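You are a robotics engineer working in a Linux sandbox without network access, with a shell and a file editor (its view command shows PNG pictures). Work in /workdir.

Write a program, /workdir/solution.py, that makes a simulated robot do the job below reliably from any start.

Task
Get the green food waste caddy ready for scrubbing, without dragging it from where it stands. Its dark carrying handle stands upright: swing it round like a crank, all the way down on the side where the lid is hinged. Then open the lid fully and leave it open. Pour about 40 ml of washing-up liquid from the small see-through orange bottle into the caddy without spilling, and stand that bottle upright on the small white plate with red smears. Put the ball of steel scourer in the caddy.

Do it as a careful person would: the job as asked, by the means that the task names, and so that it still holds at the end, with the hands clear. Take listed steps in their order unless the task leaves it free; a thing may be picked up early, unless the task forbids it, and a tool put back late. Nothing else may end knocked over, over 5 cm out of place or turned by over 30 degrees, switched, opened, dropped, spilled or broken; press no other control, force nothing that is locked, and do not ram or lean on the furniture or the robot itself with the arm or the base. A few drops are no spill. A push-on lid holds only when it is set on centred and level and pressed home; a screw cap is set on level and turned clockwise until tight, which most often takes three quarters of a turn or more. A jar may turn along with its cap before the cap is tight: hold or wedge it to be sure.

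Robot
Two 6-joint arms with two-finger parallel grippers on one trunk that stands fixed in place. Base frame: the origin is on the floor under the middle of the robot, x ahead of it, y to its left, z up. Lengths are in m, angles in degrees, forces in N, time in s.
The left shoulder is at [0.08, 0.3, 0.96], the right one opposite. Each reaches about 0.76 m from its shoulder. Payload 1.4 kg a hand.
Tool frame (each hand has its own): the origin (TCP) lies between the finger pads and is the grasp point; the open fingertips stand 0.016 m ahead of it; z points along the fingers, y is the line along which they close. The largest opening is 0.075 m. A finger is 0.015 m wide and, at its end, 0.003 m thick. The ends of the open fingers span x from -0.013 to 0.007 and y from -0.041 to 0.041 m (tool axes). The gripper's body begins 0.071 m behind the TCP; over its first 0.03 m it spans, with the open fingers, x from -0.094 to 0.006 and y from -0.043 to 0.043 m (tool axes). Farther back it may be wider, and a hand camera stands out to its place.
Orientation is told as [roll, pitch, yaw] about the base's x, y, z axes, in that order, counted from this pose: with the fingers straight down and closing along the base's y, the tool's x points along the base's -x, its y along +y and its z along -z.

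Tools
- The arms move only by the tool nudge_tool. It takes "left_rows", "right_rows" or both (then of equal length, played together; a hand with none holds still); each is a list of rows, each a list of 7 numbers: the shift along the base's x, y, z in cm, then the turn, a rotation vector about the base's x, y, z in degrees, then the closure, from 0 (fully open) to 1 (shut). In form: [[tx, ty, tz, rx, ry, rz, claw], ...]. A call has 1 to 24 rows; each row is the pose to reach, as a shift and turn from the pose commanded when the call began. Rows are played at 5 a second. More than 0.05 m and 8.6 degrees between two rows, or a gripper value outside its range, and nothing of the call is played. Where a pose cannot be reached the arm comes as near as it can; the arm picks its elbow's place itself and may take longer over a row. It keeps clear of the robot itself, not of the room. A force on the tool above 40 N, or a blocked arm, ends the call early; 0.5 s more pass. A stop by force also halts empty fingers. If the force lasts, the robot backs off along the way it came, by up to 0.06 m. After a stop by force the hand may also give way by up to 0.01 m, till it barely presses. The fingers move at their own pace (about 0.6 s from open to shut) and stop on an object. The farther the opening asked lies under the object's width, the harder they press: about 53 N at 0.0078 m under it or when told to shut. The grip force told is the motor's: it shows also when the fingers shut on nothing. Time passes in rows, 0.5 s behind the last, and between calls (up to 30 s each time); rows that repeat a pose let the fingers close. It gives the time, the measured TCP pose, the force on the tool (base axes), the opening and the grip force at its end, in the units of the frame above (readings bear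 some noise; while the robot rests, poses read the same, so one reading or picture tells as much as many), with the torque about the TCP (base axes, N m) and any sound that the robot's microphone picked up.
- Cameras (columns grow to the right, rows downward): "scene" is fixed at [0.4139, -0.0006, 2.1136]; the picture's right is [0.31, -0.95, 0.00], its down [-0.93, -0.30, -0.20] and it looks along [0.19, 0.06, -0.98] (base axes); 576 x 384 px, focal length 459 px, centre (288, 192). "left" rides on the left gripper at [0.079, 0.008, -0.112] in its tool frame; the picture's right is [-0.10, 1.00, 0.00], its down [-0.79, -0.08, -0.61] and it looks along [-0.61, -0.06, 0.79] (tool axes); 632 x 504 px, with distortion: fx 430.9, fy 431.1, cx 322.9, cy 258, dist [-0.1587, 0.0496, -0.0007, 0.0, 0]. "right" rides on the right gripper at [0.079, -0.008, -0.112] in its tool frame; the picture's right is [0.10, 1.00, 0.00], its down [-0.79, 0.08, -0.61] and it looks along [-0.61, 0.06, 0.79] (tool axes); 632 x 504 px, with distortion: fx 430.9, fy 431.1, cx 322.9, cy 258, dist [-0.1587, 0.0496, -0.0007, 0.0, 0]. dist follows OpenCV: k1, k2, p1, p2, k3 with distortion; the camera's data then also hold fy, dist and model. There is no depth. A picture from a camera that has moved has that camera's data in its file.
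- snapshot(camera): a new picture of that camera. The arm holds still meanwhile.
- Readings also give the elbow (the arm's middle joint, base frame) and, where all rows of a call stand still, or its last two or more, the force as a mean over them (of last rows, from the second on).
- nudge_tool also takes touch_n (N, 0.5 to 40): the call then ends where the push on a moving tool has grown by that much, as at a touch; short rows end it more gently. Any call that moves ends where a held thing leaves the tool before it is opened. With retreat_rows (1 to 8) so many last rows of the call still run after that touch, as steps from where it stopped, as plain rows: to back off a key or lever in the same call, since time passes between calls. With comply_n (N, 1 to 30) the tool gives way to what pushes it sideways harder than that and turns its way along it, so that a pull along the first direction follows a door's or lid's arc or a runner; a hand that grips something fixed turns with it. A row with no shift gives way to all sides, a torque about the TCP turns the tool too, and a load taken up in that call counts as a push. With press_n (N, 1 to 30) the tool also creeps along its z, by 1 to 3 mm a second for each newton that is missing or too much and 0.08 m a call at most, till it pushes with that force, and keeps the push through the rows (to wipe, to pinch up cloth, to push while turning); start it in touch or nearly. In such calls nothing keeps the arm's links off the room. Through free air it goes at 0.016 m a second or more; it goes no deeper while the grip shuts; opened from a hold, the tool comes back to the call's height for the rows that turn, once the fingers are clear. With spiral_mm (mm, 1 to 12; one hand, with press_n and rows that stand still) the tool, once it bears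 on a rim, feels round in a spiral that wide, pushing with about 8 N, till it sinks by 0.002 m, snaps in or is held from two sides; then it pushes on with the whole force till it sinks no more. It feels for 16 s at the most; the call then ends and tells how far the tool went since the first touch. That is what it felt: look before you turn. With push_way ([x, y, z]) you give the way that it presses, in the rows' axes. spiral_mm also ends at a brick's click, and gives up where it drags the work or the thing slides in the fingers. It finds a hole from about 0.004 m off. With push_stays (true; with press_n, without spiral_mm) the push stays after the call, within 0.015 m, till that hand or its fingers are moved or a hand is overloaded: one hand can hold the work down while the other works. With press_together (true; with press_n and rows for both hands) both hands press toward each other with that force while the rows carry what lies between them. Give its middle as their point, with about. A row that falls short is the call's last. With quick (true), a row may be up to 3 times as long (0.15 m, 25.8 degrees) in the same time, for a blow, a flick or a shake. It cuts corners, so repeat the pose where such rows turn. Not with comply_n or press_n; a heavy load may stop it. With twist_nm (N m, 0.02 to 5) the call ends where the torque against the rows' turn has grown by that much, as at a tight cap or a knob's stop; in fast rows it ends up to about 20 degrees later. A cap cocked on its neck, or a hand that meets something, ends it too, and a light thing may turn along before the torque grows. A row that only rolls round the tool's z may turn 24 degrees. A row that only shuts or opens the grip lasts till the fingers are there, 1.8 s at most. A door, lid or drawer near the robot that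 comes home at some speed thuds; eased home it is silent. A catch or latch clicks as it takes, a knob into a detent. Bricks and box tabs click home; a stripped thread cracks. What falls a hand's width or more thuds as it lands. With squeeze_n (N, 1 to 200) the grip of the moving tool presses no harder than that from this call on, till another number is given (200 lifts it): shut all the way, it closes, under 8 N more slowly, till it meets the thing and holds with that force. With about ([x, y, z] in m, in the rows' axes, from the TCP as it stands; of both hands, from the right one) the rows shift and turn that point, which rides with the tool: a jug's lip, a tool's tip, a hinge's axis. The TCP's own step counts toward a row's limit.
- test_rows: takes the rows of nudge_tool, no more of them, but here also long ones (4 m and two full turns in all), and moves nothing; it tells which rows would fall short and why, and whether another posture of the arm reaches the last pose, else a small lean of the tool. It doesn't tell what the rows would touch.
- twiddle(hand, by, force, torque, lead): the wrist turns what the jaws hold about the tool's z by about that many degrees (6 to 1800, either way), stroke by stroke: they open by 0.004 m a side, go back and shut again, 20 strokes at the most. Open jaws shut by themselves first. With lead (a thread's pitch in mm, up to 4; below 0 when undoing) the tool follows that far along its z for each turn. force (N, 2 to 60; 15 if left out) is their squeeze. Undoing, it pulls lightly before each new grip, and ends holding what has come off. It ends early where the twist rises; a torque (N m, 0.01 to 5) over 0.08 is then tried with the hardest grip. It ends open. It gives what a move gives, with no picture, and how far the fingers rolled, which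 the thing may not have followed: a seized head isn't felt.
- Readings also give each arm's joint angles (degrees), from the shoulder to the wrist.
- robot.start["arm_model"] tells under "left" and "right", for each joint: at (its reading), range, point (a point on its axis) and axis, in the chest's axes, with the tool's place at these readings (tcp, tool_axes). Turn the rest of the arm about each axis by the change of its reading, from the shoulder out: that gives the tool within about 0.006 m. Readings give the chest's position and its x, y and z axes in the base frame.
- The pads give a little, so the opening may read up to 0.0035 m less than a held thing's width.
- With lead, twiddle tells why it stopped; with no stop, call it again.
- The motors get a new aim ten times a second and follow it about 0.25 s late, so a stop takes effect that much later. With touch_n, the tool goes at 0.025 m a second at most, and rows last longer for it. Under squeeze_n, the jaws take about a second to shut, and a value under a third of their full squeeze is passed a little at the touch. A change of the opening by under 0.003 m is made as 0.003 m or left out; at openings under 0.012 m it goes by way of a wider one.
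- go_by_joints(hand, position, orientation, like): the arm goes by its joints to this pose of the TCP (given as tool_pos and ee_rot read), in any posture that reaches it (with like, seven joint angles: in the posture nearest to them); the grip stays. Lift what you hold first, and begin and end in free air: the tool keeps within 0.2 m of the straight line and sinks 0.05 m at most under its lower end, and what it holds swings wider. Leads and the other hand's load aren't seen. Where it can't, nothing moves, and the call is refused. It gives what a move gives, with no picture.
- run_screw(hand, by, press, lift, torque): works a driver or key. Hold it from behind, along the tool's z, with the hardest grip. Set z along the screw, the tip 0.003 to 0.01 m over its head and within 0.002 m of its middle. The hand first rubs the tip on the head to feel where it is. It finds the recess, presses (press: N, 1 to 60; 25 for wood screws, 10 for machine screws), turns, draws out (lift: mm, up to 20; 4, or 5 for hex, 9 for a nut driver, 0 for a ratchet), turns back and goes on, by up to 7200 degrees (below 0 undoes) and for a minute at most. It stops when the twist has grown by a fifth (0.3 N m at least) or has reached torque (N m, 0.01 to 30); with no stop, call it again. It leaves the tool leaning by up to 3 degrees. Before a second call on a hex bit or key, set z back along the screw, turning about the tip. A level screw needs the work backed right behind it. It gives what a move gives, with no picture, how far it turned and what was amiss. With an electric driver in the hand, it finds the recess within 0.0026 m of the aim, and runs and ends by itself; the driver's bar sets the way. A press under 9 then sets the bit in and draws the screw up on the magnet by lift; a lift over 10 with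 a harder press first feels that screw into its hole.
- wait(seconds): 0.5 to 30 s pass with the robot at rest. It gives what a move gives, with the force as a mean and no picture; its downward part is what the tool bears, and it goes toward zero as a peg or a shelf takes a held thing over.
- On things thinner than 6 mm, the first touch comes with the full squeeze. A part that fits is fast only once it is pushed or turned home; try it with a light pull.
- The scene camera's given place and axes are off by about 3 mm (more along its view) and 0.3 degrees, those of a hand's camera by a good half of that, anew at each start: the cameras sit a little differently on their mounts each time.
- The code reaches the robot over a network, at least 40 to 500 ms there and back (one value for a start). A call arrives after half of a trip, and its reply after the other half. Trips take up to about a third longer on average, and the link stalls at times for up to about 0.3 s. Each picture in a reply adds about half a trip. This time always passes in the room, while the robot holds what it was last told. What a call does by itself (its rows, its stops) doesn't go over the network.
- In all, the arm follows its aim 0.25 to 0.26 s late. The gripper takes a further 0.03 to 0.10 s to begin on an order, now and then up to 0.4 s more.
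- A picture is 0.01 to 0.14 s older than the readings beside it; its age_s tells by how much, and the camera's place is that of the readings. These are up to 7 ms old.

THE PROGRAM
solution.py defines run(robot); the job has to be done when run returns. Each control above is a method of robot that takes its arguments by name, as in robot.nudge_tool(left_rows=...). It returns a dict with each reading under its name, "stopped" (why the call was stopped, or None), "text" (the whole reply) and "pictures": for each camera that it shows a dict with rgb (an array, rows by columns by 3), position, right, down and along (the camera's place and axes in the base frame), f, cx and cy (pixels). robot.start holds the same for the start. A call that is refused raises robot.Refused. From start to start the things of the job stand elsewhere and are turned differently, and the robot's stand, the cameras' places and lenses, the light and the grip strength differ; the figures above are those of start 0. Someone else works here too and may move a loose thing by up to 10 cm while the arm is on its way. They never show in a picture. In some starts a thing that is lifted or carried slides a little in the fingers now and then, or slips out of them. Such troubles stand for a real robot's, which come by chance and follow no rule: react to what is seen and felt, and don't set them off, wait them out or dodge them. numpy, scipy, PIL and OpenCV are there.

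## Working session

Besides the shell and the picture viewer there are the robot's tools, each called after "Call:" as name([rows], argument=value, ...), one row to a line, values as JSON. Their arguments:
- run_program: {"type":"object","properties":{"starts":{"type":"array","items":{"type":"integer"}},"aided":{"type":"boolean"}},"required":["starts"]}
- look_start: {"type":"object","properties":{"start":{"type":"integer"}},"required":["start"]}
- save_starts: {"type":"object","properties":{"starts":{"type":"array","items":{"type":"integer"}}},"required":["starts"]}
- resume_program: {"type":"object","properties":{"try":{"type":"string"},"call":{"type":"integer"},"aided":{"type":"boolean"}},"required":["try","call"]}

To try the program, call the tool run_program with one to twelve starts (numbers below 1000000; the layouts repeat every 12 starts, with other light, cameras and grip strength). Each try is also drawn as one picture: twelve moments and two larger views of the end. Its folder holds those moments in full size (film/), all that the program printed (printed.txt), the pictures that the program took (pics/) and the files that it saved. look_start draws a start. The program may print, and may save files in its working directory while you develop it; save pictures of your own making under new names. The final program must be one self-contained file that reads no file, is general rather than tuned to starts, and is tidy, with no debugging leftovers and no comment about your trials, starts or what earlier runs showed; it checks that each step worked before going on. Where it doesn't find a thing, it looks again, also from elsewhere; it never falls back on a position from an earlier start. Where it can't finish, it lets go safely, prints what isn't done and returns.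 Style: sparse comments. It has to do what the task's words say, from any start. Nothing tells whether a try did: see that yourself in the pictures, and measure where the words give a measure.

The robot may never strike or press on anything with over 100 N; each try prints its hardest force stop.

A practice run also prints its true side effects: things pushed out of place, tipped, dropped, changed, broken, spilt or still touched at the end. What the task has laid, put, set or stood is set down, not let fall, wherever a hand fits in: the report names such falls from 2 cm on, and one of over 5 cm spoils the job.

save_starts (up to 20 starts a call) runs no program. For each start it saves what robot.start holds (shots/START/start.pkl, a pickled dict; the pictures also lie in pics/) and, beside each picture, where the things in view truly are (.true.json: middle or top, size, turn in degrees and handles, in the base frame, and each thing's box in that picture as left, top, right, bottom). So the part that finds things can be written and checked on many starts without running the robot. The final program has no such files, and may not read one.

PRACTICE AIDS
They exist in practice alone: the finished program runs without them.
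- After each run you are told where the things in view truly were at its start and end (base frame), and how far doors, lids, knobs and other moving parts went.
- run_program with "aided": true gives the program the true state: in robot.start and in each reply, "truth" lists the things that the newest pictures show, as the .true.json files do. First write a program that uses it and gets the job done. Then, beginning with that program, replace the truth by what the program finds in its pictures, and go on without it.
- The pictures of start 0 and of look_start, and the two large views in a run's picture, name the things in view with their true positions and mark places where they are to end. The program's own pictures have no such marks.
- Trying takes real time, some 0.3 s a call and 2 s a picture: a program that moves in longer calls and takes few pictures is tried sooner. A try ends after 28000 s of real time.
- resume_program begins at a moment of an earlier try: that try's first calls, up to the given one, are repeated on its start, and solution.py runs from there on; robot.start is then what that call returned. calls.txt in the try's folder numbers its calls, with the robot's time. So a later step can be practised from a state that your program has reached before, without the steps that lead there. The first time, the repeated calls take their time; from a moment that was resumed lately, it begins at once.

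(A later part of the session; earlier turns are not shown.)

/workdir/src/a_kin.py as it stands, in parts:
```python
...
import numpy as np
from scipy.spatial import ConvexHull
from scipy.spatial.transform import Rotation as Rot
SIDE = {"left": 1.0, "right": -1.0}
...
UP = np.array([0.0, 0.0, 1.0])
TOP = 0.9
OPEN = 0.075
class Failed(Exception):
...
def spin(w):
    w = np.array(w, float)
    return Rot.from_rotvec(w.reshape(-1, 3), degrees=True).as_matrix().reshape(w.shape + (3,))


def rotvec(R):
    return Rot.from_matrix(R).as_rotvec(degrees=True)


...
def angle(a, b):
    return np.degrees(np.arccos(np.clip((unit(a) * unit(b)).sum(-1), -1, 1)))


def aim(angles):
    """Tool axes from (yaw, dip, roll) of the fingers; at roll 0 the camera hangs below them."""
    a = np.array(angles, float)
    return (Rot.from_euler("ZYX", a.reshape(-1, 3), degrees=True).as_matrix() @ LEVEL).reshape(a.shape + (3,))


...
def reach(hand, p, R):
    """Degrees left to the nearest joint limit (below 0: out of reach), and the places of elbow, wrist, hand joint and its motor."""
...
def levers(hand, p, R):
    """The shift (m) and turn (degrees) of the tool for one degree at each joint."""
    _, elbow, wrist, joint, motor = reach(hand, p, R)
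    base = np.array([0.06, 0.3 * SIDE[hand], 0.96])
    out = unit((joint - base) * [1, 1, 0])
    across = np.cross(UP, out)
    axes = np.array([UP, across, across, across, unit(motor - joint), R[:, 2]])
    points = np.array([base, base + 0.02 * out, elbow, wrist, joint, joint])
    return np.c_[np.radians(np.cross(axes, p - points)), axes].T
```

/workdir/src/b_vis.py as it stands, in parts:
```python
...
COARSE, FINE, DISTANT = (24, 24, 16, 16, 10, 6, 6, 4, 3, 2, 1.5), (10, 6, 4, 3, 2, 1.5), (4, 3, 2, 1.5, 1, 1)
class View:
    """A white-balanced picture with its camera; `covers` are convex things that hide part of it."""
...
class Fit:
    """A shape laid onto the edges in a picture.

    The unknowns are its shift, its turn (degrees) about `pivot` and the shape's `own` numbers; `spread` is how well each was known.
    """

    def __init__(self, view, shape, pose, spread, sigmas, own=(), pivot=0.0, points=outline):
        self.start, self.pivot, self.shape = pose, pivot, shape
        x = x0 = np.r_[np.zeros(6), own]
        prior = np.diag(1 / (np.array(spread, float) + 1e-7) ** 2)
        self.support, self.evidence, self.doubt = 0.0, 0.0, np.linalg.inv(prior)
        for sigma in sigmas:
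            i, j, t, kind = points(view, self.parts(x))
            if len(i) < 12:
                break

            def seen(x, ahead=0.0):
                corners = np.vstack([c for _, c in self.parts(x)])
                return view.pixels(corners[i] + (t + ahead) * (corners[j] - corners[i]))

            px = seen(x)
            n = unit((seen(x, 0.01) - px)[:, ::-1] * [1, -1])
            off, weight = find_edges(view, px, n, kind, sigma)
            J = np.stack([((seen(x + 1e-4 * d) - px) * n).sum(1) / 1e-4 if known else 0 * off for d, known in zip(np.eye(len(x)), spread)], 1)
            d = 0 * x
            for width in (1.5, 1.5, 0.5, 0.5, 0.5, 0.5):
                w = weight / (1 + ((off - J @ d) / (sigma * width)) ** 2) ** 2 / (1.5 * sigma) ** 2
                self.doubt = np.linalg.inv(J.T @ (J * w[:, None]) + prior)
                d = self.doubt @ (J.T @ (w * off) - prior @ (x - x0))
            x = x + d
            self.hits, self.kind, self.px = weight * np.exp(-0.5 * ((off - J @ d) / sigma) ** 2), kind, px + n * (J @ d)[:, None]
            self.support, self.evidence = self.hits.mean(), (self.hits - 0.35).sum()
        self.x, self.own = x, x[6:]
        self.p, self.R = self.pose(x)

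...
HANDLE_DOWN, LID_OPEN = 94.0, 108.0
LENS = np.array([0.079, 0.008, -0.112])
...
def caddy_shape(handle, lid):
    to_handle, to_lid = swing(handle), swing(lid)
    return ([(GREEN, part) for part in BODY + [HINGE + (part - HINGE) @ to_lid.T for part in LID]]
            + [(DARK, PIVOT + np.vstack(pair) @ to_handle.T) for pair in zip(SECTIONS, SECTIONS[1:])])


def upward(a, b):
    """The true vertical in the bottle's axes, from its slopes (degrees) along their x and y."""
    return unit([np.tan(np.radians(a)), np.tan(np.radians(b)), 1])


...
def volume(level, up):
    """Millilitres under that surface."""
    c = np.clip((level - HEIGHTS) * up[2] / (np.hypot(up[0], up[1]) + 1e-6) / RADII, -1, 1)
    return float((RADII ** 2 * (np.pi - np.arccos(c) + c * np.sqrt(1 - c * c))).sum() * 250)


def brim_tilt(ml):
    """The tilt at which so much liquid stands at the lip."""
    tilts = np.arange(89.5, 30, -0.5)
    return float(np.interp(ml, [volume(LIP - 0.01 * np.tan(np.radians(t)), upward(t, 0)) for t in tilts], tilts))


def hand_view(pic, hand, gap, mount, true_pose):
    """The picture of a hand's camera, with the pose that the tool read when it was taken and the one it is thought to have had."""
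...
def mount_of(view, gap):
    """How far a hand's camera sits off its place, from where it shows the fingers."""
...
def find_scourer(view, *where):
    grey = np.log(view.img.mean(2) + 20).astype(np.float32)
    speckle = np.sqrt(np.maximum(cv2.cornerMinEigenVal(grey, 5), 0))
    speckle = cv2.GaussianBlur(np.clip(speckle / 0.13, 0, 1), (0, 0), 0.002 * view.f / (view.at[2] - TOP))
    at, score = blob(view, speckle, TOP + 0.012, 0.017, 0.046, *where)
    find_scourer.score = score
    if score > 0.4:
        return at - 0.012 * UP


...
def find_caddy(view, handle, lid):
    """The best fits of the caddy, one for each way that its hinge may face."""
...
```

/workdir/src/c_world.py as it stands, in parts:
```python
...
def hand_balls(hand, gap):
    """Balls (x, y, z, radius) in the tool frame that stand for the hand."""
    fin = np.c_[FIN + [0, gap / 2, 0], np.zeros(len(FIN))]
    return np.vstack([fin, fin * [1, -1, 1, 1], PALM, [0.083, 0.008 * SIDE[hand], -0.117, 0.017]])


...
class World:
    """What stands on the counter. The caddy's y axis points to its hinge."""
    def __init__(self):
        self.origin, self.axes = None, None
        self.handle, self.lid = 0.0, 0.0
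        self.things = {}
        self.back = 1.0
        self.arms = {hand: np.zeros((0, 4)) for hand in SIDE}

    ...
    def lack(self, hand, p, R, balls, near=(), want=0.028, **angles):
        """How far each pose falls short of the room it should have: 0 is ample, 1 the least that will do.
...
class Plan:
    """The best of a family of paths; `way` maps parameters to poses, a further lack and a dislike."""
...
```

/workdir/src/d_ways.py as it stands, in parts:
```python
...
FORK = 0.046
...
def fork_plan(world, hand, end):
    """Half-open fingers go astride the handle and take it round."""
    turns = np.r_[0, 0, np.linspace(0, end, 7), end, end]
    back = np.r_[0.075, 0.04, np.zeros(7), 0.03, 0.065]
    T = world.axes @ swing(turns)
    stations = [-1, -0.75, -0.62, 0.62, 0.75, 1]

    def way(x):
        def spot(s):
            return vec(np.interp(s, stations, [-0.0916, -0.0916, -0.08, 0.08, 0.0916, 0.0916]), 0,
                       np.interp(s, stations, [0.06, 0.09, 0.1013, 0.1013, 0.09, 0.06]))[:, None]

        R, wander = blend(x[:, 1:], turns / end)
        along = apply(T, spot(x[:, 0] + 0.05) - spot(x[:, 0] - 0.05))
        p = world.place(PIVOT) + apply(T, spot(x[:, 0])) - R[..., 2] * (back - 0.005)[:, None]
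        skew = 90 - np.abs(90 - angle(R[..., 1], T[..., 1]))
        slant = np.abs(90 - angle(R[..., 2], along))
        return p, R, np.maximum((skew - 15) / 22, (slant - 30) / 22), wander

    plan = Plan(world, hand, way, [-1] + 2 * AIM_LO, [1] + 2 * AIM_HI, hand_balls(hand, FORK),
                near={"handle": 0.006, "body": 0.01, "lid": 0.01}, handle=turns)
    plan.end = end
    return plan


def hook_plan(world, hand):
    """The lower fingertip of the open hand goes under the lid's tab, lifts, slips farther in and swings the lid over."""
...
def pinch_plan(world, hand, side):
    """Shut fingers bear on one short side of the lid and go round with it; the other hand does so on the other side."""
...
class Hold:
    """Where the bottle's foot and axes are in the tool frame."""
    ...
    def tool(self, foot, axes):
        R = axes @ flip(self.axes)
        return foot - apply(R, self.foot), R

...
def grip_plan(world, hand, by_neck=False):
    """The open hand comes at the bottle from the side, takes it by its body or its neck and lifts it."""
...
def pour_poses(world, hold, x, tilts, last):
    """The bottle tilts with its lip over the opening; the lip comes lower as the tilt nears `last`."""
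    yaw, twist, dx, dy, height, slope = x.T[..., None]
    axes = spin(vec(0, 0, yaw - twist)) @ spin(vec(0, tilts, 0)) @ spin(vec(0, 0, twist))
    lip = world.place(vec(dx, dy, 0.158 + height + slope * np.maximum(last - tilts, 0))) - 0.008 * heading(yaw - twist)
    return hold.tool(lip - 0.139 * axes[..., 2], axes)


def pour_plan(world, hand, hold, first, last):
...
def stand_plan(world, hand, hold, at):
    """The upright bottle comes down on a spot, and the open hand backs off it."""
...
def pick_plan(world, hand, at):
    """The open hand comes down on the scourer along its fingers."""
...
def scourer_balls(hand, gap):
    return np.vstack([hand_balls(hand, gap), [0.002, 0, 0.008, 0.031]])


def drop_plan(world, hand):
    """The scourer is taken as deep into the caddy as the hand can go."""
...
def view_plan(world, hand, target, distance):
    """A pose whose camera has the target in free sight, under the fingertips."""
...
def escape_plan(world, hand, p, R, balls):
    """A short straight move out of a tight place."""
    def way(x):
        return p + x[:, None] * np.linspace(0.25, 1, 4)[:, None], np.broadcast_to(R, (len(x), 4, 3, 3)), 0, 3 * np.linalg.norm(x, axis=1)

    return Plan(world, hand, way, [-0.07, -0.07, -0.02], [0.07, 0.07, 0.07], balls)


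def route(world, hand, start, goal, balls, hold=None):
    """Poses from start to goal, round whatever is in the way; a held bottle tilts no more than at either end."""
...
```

```bash
cd /workdir; python3 - <<'E'
s=open('src/b_vis.py').read()
s=s.replace('''        prior = np.diag(1 / (np.array(spread, float) + 1e-7) ** 2)
        self.support, self.evidence, self.doubt = 0.0, 0.0, np.linalg.inv(prior)
''','''        self.doubt = np.diag(np.square(spread) + 1e-14) if np.ndim(spread) == 1 else spread
        prior, free = np.linalg.inv(self.doubt), np.diag(self.doubt) > 1e-12
        self.support, self.evidence, self.hits, self.kind = 0.0, 0.0, np.zeros(0), np.zeros(0)
''').replace("if known else 0 * off for d, known in zip(np.eye(len(x)), spread)]","if f else 0 * off for d, f in zip(np.eye(len(x)), free)]")
s=s.replace("`spread` is how well each was known.","`spread` is how well\n    they were known, as deviations or as a covariance.")
s=s.replace("        self.x, self.own = x, x[6:]\n","        self.x, self.own, self.surprise = x, x[6:], np.sqrt((x - x0) @ prior @ (x - x0))\n")
import re
s=re.sub(r"    find_\w+\.score = score\n","",s)
s=s.replace("    if score > 0.4:\n        return at - 0.012 * UP","    if score > (0.42 if view.covers else 0.56):\n        return at - 0.012 * UP")
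open('src/b_vis.py','w').write(s)
s=open('src/a_kin.py').read()
s=s.replace("from scipy.spatial import ConvexHull","from scipy.linalg import block_diag\nfrom scipy.spatial import ConvexHull")
s=s.replace('''    """The shift (m) and turn (degrees) of the tool for one degree at each joint."""''','''    """The shift (m) and turn (degrees) of the tool for one degree at each joint, and for a shift of the whole arm."""''')
s=s.replace("    return np.c_[np.radians(np.cross(axes, p - points)), axes].T","    return np.c_[np.c_[np.radians(np.cross(axes, p - points)), axes].T, np.eye(6)[:, :3]]")
open('src/a_kin.py','w').write(s)
E
cat > src/e_rig.py <<'E'


# ---------------------------------------------------------------- motion

ARM_DOUBT = np.diag(np.square([0.5, 0.6, 0.8, 2.6, 1.5, 2.3, 0.005, 0.005, 0.002]))
POSE_DOUBT = np.diag(np.square([0.004, 0.004, 0.004, 0.9, 0.9, 0.9]))


class Rig:
    """Moves the hands to true poses.

    A hand lies off its reading by the `bias` of its joints, learnt from pictures, and by a `local` rest that holds for
    the place where it is; `slack` is how it trails its command.
    """

    def __init__(self, robot):
        self.robot, self.now = robot, robot.start
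        self.world = World()
        self.cmd = {hand: self.read(hand) for hand in SIDE}
        self.claw = {hand: 0.0 for hand in SIDE}
        self.bias = {hand: np.zeros(9) for hand in SIDE}
        self.doubt = {hand: ARM_DOUBT for hand in SIDE}
        self.local = {hand: np.zeros(6) for hand in SIDE}
        self.slack = {hand: np.zeros(6) for hand in SIDE}
        self.mount = {}
        self.parked, self.sighted = set(), set()

    def read(self, hand):
        R = Rot.from_euler("xyz", self.now[hand + "_ee_rot"], degrees=True).as_matrix() @ np.diag([-1.0, 1, -1])
        return np.array(self.now[hand + "_tool_pos"], float), R

    def error(self, hand, p, R):
        return levers(hand, p, R) @ self.bias[hand] + self.local[hand]

    def true_pose(self, hand, p, R):
        error = self.error(hand, p, R)
        return p + error[:3], spin(error[3:]) @ R

    def pose(self, hand):
        return self.true_pose(hand, *self.read(hand))

    def gap(self, hand):
        return float(self.now[hand + "_finger_gap"])

    def picture(self, camera):
        pic = self.robot.snapshot(camera=camera)["pictures"][camera]
        if camera == "scene":
            return View(pic)
        if camera not in self.mount:
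            self.mount[camera] = mount_of(hand_view(pic, camera, self.gap(camera), 0, lambda *pose: pose), self.gap(camera))
        return hand_view(pic, camera, self.gap(camera), self.mount[camera], lambda *pose: self.true_pose(camera, *pose))

    def pose_doubt(self, hand):
        L = levers(hand, *self.read(hand))
        return L @ self.doubt[hand] @ L.T + POSE_DOUBT

    def correct(self, hand, view, fit):
        """Takes a fit of something whose place is known as a measure of where the hand truly is."""
        (p, R), (p0, R0) = view.tool, view.read
        turn = spin(-fit.x[3:6])
        error = np.r_[p - turn @ fit.x[:3] - p0, rotvec(turn @ R @ R0.T)]
        L = levers(hand, p0, R0)
        if hand not in self.sighted:
            gain = self.doubt[hand] @ L.T @ np.linalg.inv(L @ self.doubt[hand] @ L.T + POSE_DOUBT + fit.doubt[:6, :6])
            self.bias[hand] = self.bias[hand] + gain @ (error - L @ self.bias[hand])
            self.doubt[hand] = 0.95 * (self.doubt[hand] - gain @ L @ self.doubt[hand]) + 0.05 * ARM_DOUBT
            self.sighted.add(hand)
        self.local[hand] = error - L @ self.bias[hand]

    def command_for(self, hand, p, R):
        """The command for a true pose; if that is out of reach, the hand leans about its fingertips."""
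        error = self.error(hand, p, R)
        off = self.slack[hand] - self.error(hand, p - error[:3], spin(-error[3:]) @ R)
        p, R = p + off[:3], spin(off[3:]) @ R
        if reach(hand, p, R)[0] > 0.7:
            return p, R
        tries = np.random.default_rng(0).normal(size=(3000, 6)) * np.linspace(0.1, 6, 3000)[:, None]
        Rs = spin(tries[:, 3:]) @ R
        ps = p + 0.016 * (R[:, 2] - Rs[..., 2]) + tries[:, :3] * 0.0006
        size = np.linalg.norm(tries * [2, 2, 2, 1, 1, 1], axis=1)
        k = np.argmin(size + 30 * np.maximum(0.7 - reach(hand, ps, Rs)[0], 0))
        return ps[k], Rs[k]

    def play(self, rows, **options):
        """Plays commanded poses; False if the robot stopped early."""
        for first in range(0, len(next(iter(rows.values()))), 24):
            args = {}
            for hand, poses in rows.items():
                p0, R0 = self.cmd[hand]
                part = poses[first:first + 24]
                args[hand + "_rows"] = [[*map(float, 100 * (p - p0)), *map(float, rotvec(R @ R0.T)), self.claw[hand]] for p, R in part]
                self.cmd[hand] = part[-1]
            self.now = self.robot.nudge_tool(**args, **options)
            if self.now["stopped"] or "out of reach" in self.now["text"]:
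                for hand in rows:
                    self.cmd[hand], self.slack[hand] = self.read(hand), np.zeros(6)
                return False
        return True

    def follow(self, paths, step=0.02, turn=6.0, **options):
        """Takes the hands through true poses, in rows of at most `step` m and `turn` degrees."""
        goals = {hand: [self.cmd[hand]] + [self.command_for(hand, p, R) for p, R in poses] for hand, poses in paths.items()}
        legs = {hand: np.array([np.r_[b[0] - a[0], rotvec(b[1] @ a[1].T)] for a, b in zip(g, g[1:])]) for hand, g in goals.items()}
        effort = np.max([np.maximum(np.linalg.norm(d[:, :3], axis=1) / step, np.linalg.norm(d[:, 3:], axis=1) / turn) for d in legs.values()], 0)
        done = np.r_[0, np.cumsum(effort + 1e-6)]
        at = np.interp(np.linspace(0, done[-1], int(done[-1]) + 2)[1:], done, np.arange(len(done)))
        leg = np.minimum(at.astype(int), len(effort) - 1)
        self.parked -= set(paths)
        return self.play({hand: [(goals[hand][k][0] + f * legs[hand][k, :3], spin(f * legs[hand][k, 3:]) @ goals[hand][k][1])
                                 for k, f in zip(leg, at - leg)] for hand in paths}, **options)

    def move(self, paths, **options):
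        if not self.follow(paths, **options):
            raise Failed("a move was stopped: %s" % (self.now["stopped"] or "out of reach"))

    def settle(self, goals, point=(0, 0, 0.016), within=0.001, tries=3):
        """Takes up the slack till a point of each hand is where it should be."""
        for _ in range(tries):
            late = {}
            for hand, (p, R) in goals.items():
                q, S = self.pose(hand)
                miss, twist = p - q + (R - S) @ point, rotvec(R @ S.T)
                twist = twist * 0.7 * (np.linalg.norm(twist) > 2)
                if np.linalg.norm(miss) > within or twist.any():
                    self.slack[hand] += np.r_[np.clip(miss, -0.012, 0.012), np.clip(twist, -3, 3)]
                    self.slack[hand] = np.clip(self.slack[hand], -np.repeat([0.03, 6], 3), np.repeat([0.03, 6], 3))
                    late[hand] = [(p, R)]
            if not late:
                return
            self.move(late, step=0.01)

    def goto(self, hand, pose, step=0.015, **options):
        self.move({hand: [pose]}, step=step)
        self.settle({hand: pose}, **options)

    def grip(self, hand, gap, force=None):
        self.claw[hand] = float(1 - gap / OPEN)
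        self.play({hand: [self.cmd[hand]] * 3}, **({"squeeze_n": force} if force else {}))

    def mind_arms(self):
        for hand in SIDE:
            p, R = self.pose(hand)
            _, elbow, wrist, joint, _ = reach(hand, p, R)
            self.world.arms[hand] = np.array([[*(p - 0.015 * R[:, 2]), 0.045], [*(p + R @ [-0.044, 0, -0.08]), 0.085], [*(p + R @ LENS), 0.025],
                                              [*joint, 0.08], [*wrist, 0.06], [*(wrist + elbow) / 2, 0.07]])

    def travel(self, hand, goal, balls=None, hold=None):
        self.mind_arms()
        if balls is None:
            balls = hold.balls(hand) if hold else hand_balls(hand, OPEN * (1 - self.claw[hand]))
        p, R = self.pose(hand)
        if self.world.lack(hand, p[None, None], R[None, None], balls, want=0.02)[0, 0] > 1:
            self.move({hand: escape_plan(self.world, hand, p, R, balls).poses()}, step=0.012)
        start = self.pose(hand)
        path = route(self.world, hand, start, goal, balls, hold)
        carried = self.slack[hand] - self.local[hand]
        self.local[hand], self.slack[hand] = np.zeros(6), np.zeros(6)
        self.sighted.discard(hand)
        fade = np.linspace(1, 0, len(path))[:, None] ** 2 * carried
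        self.move({hand: [(p + off[:3], spin(off[3:]) @ R) for (p, R), off in zip(path, fade)]}, step=0.022 if hold else 0.035, turn=5.0 if hold else 7.0)

    def rest_pose(self, hand):
        return np.array([0.24, 0.3 * SIDE[hand], 1.13]), aim([-25 * SIDE[hand], 47, 0])

    def park(self, *hands):
        for hand in hands:
            if hand not in self.parked:
                self.travel(hand, self.rest_pose(hand))
                self.parked.add(hand)
        self.mind_arms()

    def rise(self):
        """Up from beside the counter's edge to the rest poses."""
        paths = {}
        for hand in SIDE:
            x, y, z = self.read(hand)[0]
            paths[hand] = [(np.array([min(x, 0.29), y, max(z, 1.0)]), aim([0, 85, 0])), self.rest_pose(hand)]
        self.move(paths, step=0.03, turn=7.0)
        self.parked = set(SIDE)
        self.mind_arms()
E
cat > src/f_eye.py <<'E'


# ---------------------------------------------------------------- keeping track of things

FINDERS = {"bottle": find_bottle, "plate": find_plate, "scourer": find_scourer, "canister": find_canister}
STATES = [(0, 0), (22, 0), (-22, 0), (-HANDLE_DOWN, 0), (HANDLE_DOWN, 0), (HANDLE_DOWN, 72), (HANDLE_DOWN, 90), (HANDLE_DOWN, LID_OPEN)]


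class Watcher(Rig):
    def sight(self, hand, shape, pose, own=(), spread=(), view=None):
        """Lays a shape onto a picture of the hand's camera and corrects the hand's pose by it; None if it isn't there."""
        view = view or self.picture(hand)
        fresh = hand not in self.sighted
        doubt = block_diag(self.pose_doubt(hand) if fresh else POSE_DOUBT, np.diag(np.square(spread) + 1e-14))
        fit = None
        for sigmas in ((COARSE, (48, 36) + COARSE, FINE) if fresh else (FINE, COARSE)):
            fit = best(filter(None, [fit, Fit(view, shape, pose, doubt, sigmas, own, view.tool[0])]))
            if fit.support > 0.62:
                break
        if fit.support > 0.42 and fit.hits.sum() > 20 and fit.surprise < 7:
            self.correct(hand, view, fit)
            return fit

    def sight_caddy(self, hand, handle=1.0, lid=0.0, needed=True):
        """`handle` and `lid` are how far each may be off its supposed angle."""
        world = self.world
        fit = self.sight(hand, caddy_shape, (world.origin, world.axes), (world.handle, world.lid), (handle, lid))
        if needed and not fit:
            raise Failed("the caddy is not where it was")
        return fit

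    def sight_bottle(self, hand):
        fit = self.sight(hand, bottle_shape, (self.world.things["bottle"], np.eye(3)), [0.07], [0.02])
        if not fit:
            raise Failed("the bottle is not where it was")

    def lookouts(self, target):
        """Pictures of a place from both hands, first from where they rest, then from nearer."""
        for hand in SIDE:
            self.park(hand)
            yield self.picture(hand)
        for hand in SIDE:
            self.travel(hand, view_plan(self.world, hand, target, 0.3).poses()[0])
            view = self.picture(hand)
            self.park(hand)
            yield view

    def locate_caddy(self, scene):
        world = self.world

        def state(p, R):
            return best(Fit(scene, caddy_shape, (p, R), [0.005, 0.005, 0, 0, 0, 2, 6, 6], DISTANT, own, p) for own in STATES)

        fit = None if world.origin is None else state(world.origin, world.axes)
        if not fit or fit.support < 0.6:
            ways = find_caddy(scene, world.handle, world.lid)
            for view in () if ways else self.lookouts(np.array([0.58, 0.03, TOP + 0.1])):
                ways = find_caddy(view, world.handle, world.lid)
                if ways:
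                    break
            if not ways:
                raise Failed("the caddy is not to be seen")
            margin = ways[0].evidence - ways[1].evidence
            if world.origin is None:
                world.origin, world.axes = ways[0].p, ways[0].R
            for view in self.lookouts(ways[0].p + 0.15 * UP) if margin < 7 else ():
                a, b = (Fit(view, lambda: caddy_shape(world.handle, world.lid), (way.p, way.R), [0.012] * 3 + [3] * 3, (36,) + COARSE, pivot=view.tool[0]) for way in ways)
                margin += (a.evidence - b.evidence) / 2 * (max(a.support, b.support) > 0.5)
                if abs(margin) > 7:
                    break
            way = ways[int(margin < 0)]
            fit = best(filter(None, [fit, state(way.p, way.R)]))
        if world.origin is None or np.linalg.norm(fit.p - world.origin) > 0.002 or np.linalg.norm(rotvec(fit.R @ world.axes.T)) > 1:
            world.origin, world.axes = fit.p, fit.R
        elif angle(fit.R[:, 1], world.axes[:, 1]) > 90:
            world.axes = fit.R
        world.handle, world.lid = np.clip(fit.own, [-HANDLE_DOWN, 0], [HANDLE_DOWN, LID_OPEN]) * (np.abs(fit.own) > 12)

    def survey(self, *needed):
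        """With the hands at rest, finds the caddy and the loose things; what is needed is looked for from the hands too."""
        self.park(*SIDE)
        world, scene = self.world, self.picture("scene")
        for name, find in FINDERS.items():
            at = find(scene)
            if at is not None:
                world.things[name] = at
            elif name in needed:
                world.things.pop(name, None)
        if "bottle" in world.things and world.clutter is None:
            world.clutter = world.things["bottle"]
        self.locate_caddy(scene)
        world.back = max(world.origin[0] + 0.15, -1 if world.clutter is None else world.clutter[0] + 0.1)
        for name in needed:
            for view in self.lookouts(world.origin + [0, 0.22 if name == "scourer" else -0.25, 0]) if name not in world.things else ():
                at = FINDERS[name](view)
                if at is not None:
                    world.things[name] = at
                    break
            if name not in world.things:
                raise Failed("the %s is not to be seen" % name)

    def gauge(self, hand, hold):
        """From the hand's camera: how the bottle sits in the hand, how much is in it, and the true vertical in its axes."""
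        view = self.picture(hand)
        p, R = view.tool
        up = UP @ R @ hold.axes
        slopes = np.degrees(np.arctan(up[:2] / up[2]))
        fit = best(Fit(view, bottle_shape, (p + R @ hold.foot, R @ hold.axes), [0.005] * 3 + [4, 4, 4, 0.02, 4, 4], COARSE, [level, *slopes], p)
                   for level in (0.055, 0.08))
        if fit.support < 0.4:
            return None
        up = upward(*fit.own[1:])
        return Hold((fit.p - p) @ R, R.T @ fit.R), volume(fit.own[0], up), up
E
cat > src/g_job.py <<'E'


# ---------------------------------------------------------------- the job

class Job(Watcher):
    def swing_handle(self):
        world = self.world
        plan = cheapest(fork_plan(world, hand, 96) for hand in SIDE)
        hand, poses = plan.hand, plan.poses()
        self.grip(hand, FORK)
        self.travel(hand, poses[0])
        self.sight_caddy(hand)
        self.goto(hand, poses[1], within=0.002)
        self.sight_caddy(hand)
        self.goto(hand, poses[2], within=0.002)
        for k in (4, 6, 8):
            self.move({hand: poses[k - 1:k + 1]}, step=0.012, turn=5)
            world.handle = min(plan.turns[k] + (9 if k > 4 else -9), HANDLE_DOWN)
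            if k < 8:
                self.sight_caddy(hand, handle=10, needed=False)
            self.settle({hand: poses[k]}, within=0.003, tries=1)
        self.move({hand: poses[9:]}, step=0.015)

    def hook_lid(self, plan):
        world, hand, poses = self.world, plan.hand, plan.poses()
        self.grip(hand, OPEN)
        self.travel(hand, poses[0])
        self.sight_caddy(hand)
        for pose in (poses[1], (0.35 * poses[1][0] + 0.65 * poses[2][0], poses[2][1]), poses[2]):
            self.goto(hand, pose, step=0.008, point=plan.tip)
            self.sight_caddy(hand)
        self.goto(hand, poses[2], point=plan.tip)
        for first, last in ((3, 3), (4, 4), (5, 7), (8, 9), (10, 11)):
            self.move({hand: poses[first:last + 1]}, step=0.008, turn=4)
            self.settle({hand: poses[last]}, point=plan.tip, within=0.0015, tries=2)
            world.lid = plan.lid[last]
            fit = self.sight_caddy(hand, lid=6, needed=False)
            if fit and fit.own[1] < 2:
                world.lid = 0.0
                self.move({hand: poses[1::-1]}, step=0.01)
                raise Failed("the finger lost the lid")
        world.lid = LID_OPEN
        self.move({hand: poses[12:]}, step=0.015)

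    def pinch_lid(self, plans):
        world = self.world

        def at(k, press=0.0):
            return {plan.hand: (plan.p[k] + press * plan.inward, plan.R[k]) for plan in plans}

        def move(steps, press=0.0, **options):
            self.move({hand: [at(k, press)[hand] for k in steps] for hand in SIDE}, **options)

        for hand, pose in at(0).items():
            self.grip(hand, 0)
            self.travel(hand, pose)
            self.sight_caddy(hand)
        for k, press in ((1, 0), (2, -0.004)):
            move([k], press, step=0.01)
            self.settle(at(k, press))
            for hand in SIDE:
                self.sight_caddy(hand)
        move([2], -0.002)
        self.settle(at(2, -0.002))
        move([2], 0.005, step=0.003)
        move([3], 0.005, step=0.005)
        world.lid = plans[0].lid[3]
        for hand in SIDE:
            self.sight_caddy(hand, lid=8, needed=False)
        move(range(4, 10), 0.005, step=0.008, turn=4)
        world.lid = LID_OPEN
        move([10, 11], step=0.008)

    def open_lid(self):
        world = self.world
        hook = cheapest(hook_plan(world, hand) for hand in SIDE)
        if hook.lack > 0.65:
            pinch = [pinch_plan(world, hand, SIDE[hand] * np.sign(world.axes[1, 0])) for hand in SIDE]
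            if max(plan.lack for plan in pinch) < hook.lack:
                return self.pinch_lid(pinch)
        self.hook_lid(hook)

    def take_bottle(self, plan):
        world, hand, poses = self.world, plan.hand, plan.poses()
        self.grip(hand, OPEN)
        self.travel(hand, poses[0])
        for pose in poses[1:4]:
            self.sight_bottle(hand)
            self.goto(hand, pose, step=0.01)
        self.grip(hand, 0, 35)
        at = world.things.pop("bottle")
        self.goto(hand, poses[4], step=0.008, within=0.004, tries=1)
        return plan.hold

    def pour(self, hand, hold):
        world = self.world
        hold, full, _ = self.gauge(hand, hold)
        first = brim_tilt(full) - 28
        plan = pour_plan(world, hand, hold, first, brim_tilt(full - 40) + 2)

        def tilted(*tilts):
            p, R = pour_poses(world, hold, plan.x[None], np.array(tilts, float), brim_tilt(full - 40) + 2)
            return list(zip(p[0], R[0]))

        self.travel(hand, tilted(first)[0], hold=hold)
        self.settle({hand: tilted(first)[0]}, within=0.004, tries=2)
        self.now = self.robot.wait(seconds=1)
        _, ml, up = self.gauge(hand, hold)
        lean = angle(up, UP) - first
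        tilt = brim_tilt(full - 25) - lean
        for k in range(4):
            self.move({hand: tilted(*np.linspace(first, tilt - 6, 5))}, turn=3)
            self.move({hand: tilted(tilt)}, turn=1)
            self.now = self.robot.wait(seconds=6)
            self.gauge(hand, hold)
            self.move({hand: tilted(*np.linspace(tilt, first, 5))}, turn=3)
            self.now = self.robot.wait(seconds=3)
            got = self.gauge(hand, hold)
            print("round", k, tilt + lean, full, ml, got and got[1:])
            tilt += 1.5
        return hold

    def stand_bottle(self, hand, hold, at):
        world = self.world
        plan = stand_plan(world, hand, hold, at)
        poses = plan.poses()
        self.travel(hand, poses[0], hold=hold)
        self.settle({hand: poses[0]}, within=0.002)
        print(self.gauge(hand, hold)[1:])
        p, R = poses[1]
        self.goto(hand, (p + 0.012 * UP, R), step=0.01, within=0.002)
        self.follow({hand: [(p - 0.012 * UP, R)]}, step=0.003, touch_n=5)
        print(self.now["stopped"], self.pose(hand)[0] - p)
        self.grip(hand, OPEN)
        off = self.pose(hand)[0] - p
        world.things["bottle"] = at
        self.move({hand: [(q + off, S) for q, S in poses[2:]]}, step=0.01)

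    def drop_scourer(self):
        world = self.world
        plan = cheapest(pick_plan(world, hand, world.things["scourer"] + 0.012 * UP) for hand in SIDE)
        hand, poses, planned = plan.hand, plan.poses(), world.things["scourer"]
        self.grip(hand, OPEN)
        self.travel(hand, poses[0])
        for p, R in poses[1:3]:
            at = find_scourer(self.picture(hand), world.things["scourer"], 0.04)
            if at is None:
                raise Failed("the scourer is not where it was")
            world.things["scourer"] = at
            self.goto(hand, (p + at - planned, R), within=0.002, tries=2)
        self.grip(hand, 0, 15)
        del world.things["scourer"]
        self.move({hand: [(poses[3][0] + at - planned, R)]})
        poses = drop_plan(world, hand).poses()
        self.travel(hand, poses[0], scourer_balls(hand, 0.055))
        self.sight_caddy(hand, needed=False)
        self.move({hand: poses[1:2]}, step=0.01)
        self.goto(hand, poses[2], step=0.01, within=0.003)
        self.grip(hand, OPEN)
        self.move({hand: poses[1::-1]}, step=0.012)
E
sed -i 's/    plan.end = end/    plan.turns = turns/' src/d_ways.py
sed -i 's/        self.back = 1.0/        self.back, self.clutter = 1.0, None/' src/c_world.py
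cat > dev/dbg.py <<'E'


from PIL import Image
import time
np.set_printoptions(suppress=True, precision=1, linewidth=220)
MM = np.array([1e3, 1e3, 1e3, 1, 1, 1])
_n = [0]
def save_fit(view, fit, tag):
    im = (255 * (np.clip(view.img, 0, 255) / 255) ** .7).astype(np.uint8)
    if fit is not None and hasattr(fit, "px"):
        for a, k in zip(fit.px, fit.hits): cv2.circle(im, tuple(int(q) for q in np.round(a)), 1, (255, 0, 0) if k > .3 else (0, 0, 255), -1)
    _n[0] += 1
    Image.fromarray(im[::-1, ::-1] if view.covers else im).save("fit%03d_%s.jpg" % (_n[0], tag), quality=88)
_best = best
_last = [None, None]
def best(fits):
    f = _best(fits); _last[0] = f; return f
_pic = Rig.picture
def picture(self, camera):
    _last[1] = _pic(self, camera); return _last[1]
Rig.picture = picture
_sight = Watcher.sight
def sight(self, hand, shape, *a, **k):
    r = _sight(self, hand, shape, *a, **k); f = _last[0]; save_fit(_last[1], f, hand[0] + shape.__name__[:3])
    print("#%d t%.0f %s %s %s sup %.2f n %d surp %.1f x %s own %s sd %s" % (_n[0], self.now["time_s"], hand[0], shape.__name__[:3], "ok" if r else "NO", f.support, len(f.hits), f.surprise, f.x[:6] * MM, f.own * (1e3 if len(f.own) == 1 else 1), 1e3 * np.sqrt(np.diag(f.doubt))[:3]))
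    return r
Watcher.sight = sight
_gauge = Watcher.gauge
def gauge(self, hand, hold):
    r = _gauge(self, hand, hold); f = _last[0]; save_fit(_last[1], f, hand[0] + "gau")
    print("#%d t%.0f gauge sup %.2f x %s lev %.1f slopes %s ml %.1f tilt %.1f (thought %.1f) gap %.1f" % (_n[0], self.now["time_s"], f.support, f.x[:6] * MM, 1e3 * f.own[0], f.own[1:], volume(f.own[0], upward(*f.own[1:])), angle(upward(*f.own[1:]), UP), angle(f.R[:, 2], UP), 1e3 * self.gap(hand)))
    return r
Watcher.gauge = gauge
_survey = Watcher.survey
def survey(self, *a):
    try: _survey(self, *a)
    finally:
        w = self.world; f = _last[0]; save_fit(_last[1], f, "scene")
        print("#%d t%.0f survey sup %.2f cad %s yaw %.1f own %s" % (_n[0], self.now["time_s"], f.support, 1e3 * w.origin[:2], rotvec(w.axes)[2], f.own), {k[:3]: (1e3 * v[:2]).round().astype(int).tolist() for k, v in w.things.items()})
Watcher.survey = survey
_cheap = cheapest
def cheapest(plans):
    p = _cheap(plans); return p
_init = Plan.__init__
def init(self, world, hand, way, *a, **k):
    _init(self, world, hand, way, *a, **k); self.name = way.__qualname__.split(".")[0]
    PLANS.append("%s %s %.2f" % (self.name[:-5], hand[0], self.lack))
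PLANS = []
Plan.__init__ = init
_travel = Rig.travel
def travel(self, hand, *a, **k):
    if PLANS: print("plans:", "; ".join(PLANS)); PLANS.clear()
    _travel(self, hand, *a, **k)
Rig.travel = travel
_play = Rig.play
def play(self, rows, **o):
    r = _play(self, rows, **o)
    if not r: print("STOP t%.0f" % self.now["time_s"], self.now["stopped"], [l for l in self.now["text"].split("\n") if "reach" in l])
    if self.now.get("heard"): print("heard t%.0f" % self.now["time_s"], self.now["heard"])
    return r
Rig.play = play
E
cat > dev/r1.py <<'E'


def run(robot):
    j = Job(robot); w = j.world
    j.rise(); j.survey()
    for h in SIDE: j.sight_caddy(h, needed=False)
    j.swing_handle(); j.survey()
    j.open_lid(); j.survey()
    plan = grip_plan(w, "right")
    hold = j.take_bottle(plan)
    hold = j.pour("right", hold)
    j.stand_bottle("right", hold, w.things["plate"] + 0.007 * UP); j.survey()
    j.drop_scourer(); j.survey()
E
cat src/*.py dev/dbg.py dev/r1.py > solution.py; python3 -c "import solution"
```

```text
(no output)
```

Call:
run_program(starts=[11])

```text
start 11: the program ran to its end; ended at 227 s after 149 calls; force stops 0; side effects: none; picture: runs/015_start11/film.png
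truly, at the start (base frame, m): food waste caddy handle middle [0.513, 0.016, 1.105], turned to 0.0 degrees (shut -94.0, open 94.0); food waste caddy lid middle [0.512, 0.015, 1.065], turned to -0.0 degrees (shut 0.0, open 108.0); washing-up liquid bottle middle [0.587, -0.231, 0.969], turned -161.0 degrees; food waste caddy middle [0.512, 0.016, 0.979], turned -6.0 degrees; side plate middle [0.419, -0.277, 0.91], turned 176.0 degrees; steel scourer middle [0.492, 0.201, 0.912], turned 137.0 degrees
truly, at the end (base frame, m): food waste caddy handle middle [0.511, 0.098, 1.025], turned to -94.0 degrees (shut -94.0, open 94.0); food waste caddy lid middle [0.51, 0.121, 1.126], turned to 108.0 degrees (shut 0.0, open 108.0); washing-up liquid bottle middle [0.426, -0.274, 0.976], turned -126.0 degrees; food waste caddy middle [0.512, 0.023, 0.979], turned 1.0 degrees; side plate middle [0.419, -0.277, 0.91], turned 176.0 degrees; steel scourer middle [0.495, 0.0, 0.916], turned -160.0 degrees
truly, parts that move: food waste caddy handle turns from -94 (shut) to 94 (open) degrees: 0 at the start, -94 to 0 on the way, -94 at the end; food waste caddy lid turns from 0 (shut) to 108 (open) degrees: -0 at the start, -0 to 108 on the way, 108 at the end; soap pump slides from 0 (shut) to 9 (open) mm: -0 at the start, -0 to -0 on the way, -0 at the end
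gauge sup 0.28 x [-0.7  3.3  0.9 -0.3  0.1 -0.6] lev 46.3 slopes [-46.9 -78.4] ml 159.5 tilt 78.7 (thought 80.3) gap 66.3
#25 t119 gauge sup 0.60 x [-0.6  0.3 -0.7  0.8  0.3 -0.6] lev 72.2 slopes [-11.1 -47.5] ml 230.9 tilt 47.9 (thought 48.8) gap 66.3
round 0 79.42647455821816 235.87001436228186 236.6392811120191 (230.89308802699327, array([-0.1, -0.7,  0.7]))
#26 t130 gauge sup 0.25 x [-0.7  3.4  0.8 -0.5  0.1 -0.7] lev 42.5 slopes [-51.2 -79.2] ml 155.4 tilt 79.5 (thought 81.9) gap 66.3
#27 t137 gauge sup 0.61 x [-0.5  0.3 -0.7  0.8  0.3 -0.6] lev 70.9 slopes [-11.2 -47.8] ml 226.8 tilt 48.2 (thought 49.0) gap 66.3
round 1 80.92647455821816 235.87001436228186 236.6392811120191 (226.84191712410484, array([-0.1, -0.7,  0.7]))
#28 t148 gauge sup 0.23 x [-1.   2.8  1.3 -0.3 -0.  -1.3] lev 53.9 slopes [-57.  -82.7] ml 170.9 tilt 82.8 (thought 83.4) gap 66.3
#29 t155 gauge sup 0.63 x [-0.6  0.1 -0.6  0.7  0.5 -0.8] lev 68.7 slopes [-10.8 -47.5] ml 219.8 tilt 47.9 (thought 48.7) gap 66.3
round 2 82.42647455821816 235.87001436228186 236.6392811120191 (219.79743932841393, array([-0.1, -0.7,  0.7]))
#30 t167 gauge sup 0.23 x [-1.   2.9  1.4 -0.1  0.2 -1.1] lev 79.9 slopes [-64.5 -85.1] ml 188.7 tilt 85.2 (thought 85.0) gap 66.3
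#31 t174 gauge sup 0.64 x [-0.7  0.3 -0.8  0.6  0.3 -0.6] lev 65.4 slopes [-10.9 -48.1] ml 209.4 tilt 48.5 (thought 49.3) gap 66.3
round 3 83.92647455821816 235.87001436228186 236.6392811120191 (209.380143460285, array([-0.1, -0.7,  0.7]))
plans: stand r 0.00
#32 t183 gauge sup 0.80 x [-0.3  0.9  0.1  0.   0.3  0.1] lev 64.4 slopes [-3.7  0.9] ml 206.7 tilt 3.8 (thought 2.2) gap 66.3
(206.72753138135374, array([-0.1,  0. ,  1. ]))
STOP t188 stopped in row 8 (right hand): the force on the tool changed by as much as was asked; the commanded pose now lies on the row's line, as far along as the tool got []
stopped in row 8 (right hand): the force on the tool changed by as much as was asked; the commanded pose now lies on the row's line, as far along as the tool got [0. 0. 0.]
#33 t193 survey sup 0.77 cad [522.4  22.1] yaw 0.9 own [ 94.7 106.8] {'pla': [431, -277], 'sco': [505, 194], 'can': [726, -195], 'bot': [534, 25]}
plans: pick l 0.00; pick r 1.80
plans: drop l 0.00
#34 t216 l cad ok sup 0.89 n 172 surp 1.3 x [-4.  -0.8  3.5 -1.3 -0.6  0.9] own [ 94.  106.8] sd [1.9 1.  0.8]
heard t221 thud
plans: escape l 0.33
#35 t227 survey sup 0.77 cad [522.4  22.1] yaw 0.9 own [ 94.7 106.8] {'pla': [431, -277], 'can': [727, -195], 'bot': [435, -273]}
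```

```bash
cd /workdir; cut -c1-210 runs/015_start11/printed.txt | head -42; ls runs/015_start11 | head -50
```

```text
#1 t2 survey sup 0.78 cad [521.8  15.7] yaw -5.6 own [ 0.3 -2.1] {'bot': [598, -231], 'pla': [431, -277], 'sco': [506, 192], 'can': [727, -195]}
#2 t2 l cad ok sup 0.75 n 137 surp 1.2 x [-5.9 -2.  -5.5 -0.8  2.6  1.8] own [0.1 0. ] sd [2.8 3.6 3.7]
#3 t2 r cad ok sup 0.83 n 138 surp 1.2 x [-6.4  2.6 -4.2 -1.2  0.9  1.4] own [-0.  0.] sd [3.1 3.6 4. ]
plans: fork l 0.00; fork r 0.00
#4 t10 r cad ok sup 0.88 n 199 surp 1.1 x [-1.5 -0.2  4.3  1.3  0.2 -0.4] own [0.1 0. ] sd [1.4 0.8 1.1]
#5 t12 r cad ok sup 0.86 n 227 surp 0.5 x [ 0.1 -1.5 -0.  -0.1  0.1 -0.1] own [0.3 0. ] sd [1.1 0.7 0.8]
#6 t15 r cad ok sup 0.77 n 292 surp 0.9 x [-1.8  2.5  0.5  0.1 -0.1 -0. ] own [27.8  0. ] sd [0.9 0.7 0.3]
#7 t18 r cad ok sup 0.85 n 211 surp 0.9 x [-3.  -0.4 -1.4 -0.1  0.2  0.1] own [75.5  0. ] sd [1.1 0.7 0.3]
#8 t26 survey sup 0.82 cad [522.4  22.1] yaw 0.9 own [94.   0.4] {'bot': [598, -231], 'pla': [431, -277], 'sco': [505, 194], 'can': [726, -195]}
plans: hook l 0.89; hook l 0.00; hook r 0.07; hook r 0.00
#9 t35 r cad ok sup 0.77 n 59 surp 0.5 x [-1.2  2.  -0.7 -0.2  0.   0.3] own [94.  0.] sd [4.5 2.2 1.8]
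#10 t39 r cad ok sup 0.47 n 119 surp 0.3 x [-0.4 -0.4  0.6  0.  -0.2  0.1] own [94.  0.] sd [3.6 0.7 1.2]
#11 t43 r cad ok sup 0.59 n 124 surp 0.4 x [-0.6 -0.2 -0.1  0.2  0.   0.2] own [94.  0.] sd [3.2 0.3 1. ]
#12 t46 r cad ok sup 0.68 n 119 surp 0.3 x [0.2 0.1 0.8 0.1 0.1 0.1] own [94.  0.] sd [2.3 0.3 0.9]
#13 t50 r cad ok sup 0.84 n 113 surp 0.1 x [ 0.2 -0.   0.2 -0.1 -0.  -0. ] own [94.   6.8] sd [2.1 0.6 1.9]
#14 t52 r cad ok sup 0.80 n 110 surp 2.0 x [ 3.3  6.7 -0.  -0.3  0.3 -0.3] own [94.   7.1] sd [2.3 0.7 1.9]
#15 t56 r cad ok sup 0.86 n 112 surp 1.8 x [-2.4 -6.2  0.2  0.4  0.3  0.3] own [94.  38.9] sd [2.1 1.5 1.2]
#16 t60 r cad ok sup 0.57 n 150 surp 1.3 x [ 2.1 -3.1 -0.   0.2 -0.3 -0.7] own [93.9 68.7] sd [2.  1.5 0.7]
#17 t63 r cad ok sup 0.86 n 142 surp 1.6 x [-1.3 -0.   0.2  0.1 -0.2  0.1] own [ 94.  108.1] sd [1.6 1.5 0.4]
#18 t69 survey sup 0.77 cad [522.4  22.1] yaw 0.9 own [ 94.7 106.8] {'bot': [598, -231], 'pla': [431, -277], 'sco': [505, 194], 'can': [726, -195]}
plans: grip r 0.00
#19 t74 r bot ok sup 0.80 n 142 surp 0.6 x [-3.1 -0.  -1.  -0.2  0.  -0.1] own [72.7] sd [1.2 1.5 1.1]
#20 t78 r bot ok sup 0.77 n 170 surp 0.8 x [-0.3 -2.9 -0.3 -0.1 -0.1 -0.2] own [72.8] sd [0.7 0.9 0.5]
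#21 t82 r bot ok sup 0.72 n 185 surp 0.4 x [ 0.1  0.8  0.1 -0.2  0.2  0. ] own [73.1] sd [0.4 0.5 0.2]
#22 t90 gauge sup 0.67 x [-0.3 -0.5  1.7  0.2  1.3 -0.3] lev 73.3 slopes [-3.5 -2.7] ml 235.9 tilt 4.4 (thought 3.5) gap 66.3
plans: pour r 0.00; pour r 0.00
#23 t101 gauge sup 0.59 x [-0.5  0.1 -0.5  0.7  0.6 -0.8] lev 74.0 slopes [-12.  -45.7] ml 236.6 tilt 46.3 (thought 47.3) gap 66.3
#24 t112 gauge sup 0.28 x [-0.7  3.3  0.9 -0.3  0.1 -0.6] lev 46.3 slopes [-46.9 -78.4] ml 159.5 tilt 78.7 (thought 80.3) gap 66.3
#25 t119 gauge sup 0.60 x [-0.6  0.3 -0.7  0.8  0.3 -0.6] lev 72.2 slopes [-11.1 -47.5] ml 230.9 tilt 47.9 (thought 48.8) gap 66.3
round 0 79.42647455821816 235.87001436228186 236.6392811120191 (230.89308802699327, array([-0.1, -0.7,  0.7]))
#26 t130 gauge sup 0.25 x [-0.7  3.4  0.8 -0.5  0.1 -0.7] lev 42.5 slopes [-51.2 -79.2] ml 155.4 tilt 79.5 (thought 81.9) gap 66.3
#27 t137 gauge sup 0.61 x [-0.5  0.3 -0.7  0.8  0.3 -0.6] lev 70.9 slopes [-11.2 -47.8] ml 226.8 tilt 48.2 (thought 49.0) gap 66.3
round 1 80.92647455821816 235.87001436228186 236.6392811120191 (226.84191712410484, array([-0.1, -0.7,  0.7]))
#28 t148 gauge sup 0.23 x [-1.   2.8  1.3 -0.3 -0.  -1.3] lev 53.9 slopes [-57.  -82.7] ml 170.9 tilt 82.8 (thought 83.4) gap 66.3
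#29 t155 gauge sup 0.63 x [-0.6  0.1 -0.6  0.7  0.5 -0.8] lev 68.7 slopes [-10.8 -47.5] ml 219.8 tilt 47.9 (thought 48.7) gap 66.3
round 2 82.42647455821816 235.87001436228186 236.6392811120191 (219.79743932841393, array([-0.1, -0.7,  0.7]))
#30 t167 gauge sup 0.23 x [-1.   2.9  1.4 -0.1  0.2 -1.1] lev 79.9 slopes [-64.5 -85.1] ml 188.7 tilt 85.2 (thought 85.0) gap 66.3
#31 t174 gauge sup 0.64 x [-0.7  0.3 -0.8  0.6  0.3 -0.6] lev 65.4 slopes [-10.9 -48.1] ml 209.4 tilt 48.5 (thought 49.3) gap 66.3
round 3 83.92647455821816 235.87001436228186 236.6392811120191 (209.380143460285, array([-0.1, -0.7,  0.7]))
plans: stand r 0.00
#32 t183 gauge sup 0.80 x [-0.3  0.9  0.1  0.   0.3  0.1] lev 64.4 slopes [-3.7  0.9] ml 206.7 tilt 3.8 (thought 2.2) gap 66.3
(206.72753138135374, array([-0.1,  0. ,  1. ]))
calls.txt
film
film.png
fit001_scene.jpg
fit002_lcad.jpg
fit003_rcad.jpg
fit004_rcad.jpg
fit005_rcad.jpg
fit006_rcad.jpg
fit007_rcad.jpg
fit008_scene.jpg
fit009_rcad.jpg
fit010_rcad.jpg
fit011_rcad.jpg
fit012_rcad.jpg
fit013_rcad.jpg
fit014_rcad.jpg
fit015_rcad.jpg
fit016_rcad.jpg
fit017_rcad.jpg
fit018_scene.jpg
fit019_rbot.jpg
fit020_rbot.jpg
fit021_rbot.jpg
fit022_rgau.jpg
fit023_rgau.jpg
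fit024_rgau.jpg
fit025_rgau.jpg
fit026_rgau.jpg
fit027_rgau.jpg
fit028_rgau.jpg
fit029_rgau.jpg
fit030_rgau.jpg
fit031_rgau.jpg
fit032_rgau.jpg
fit033_scene.jpg
fit034_lcad.jpg
fit035_scene.jpg
pics
printed.txt
solution.py
```

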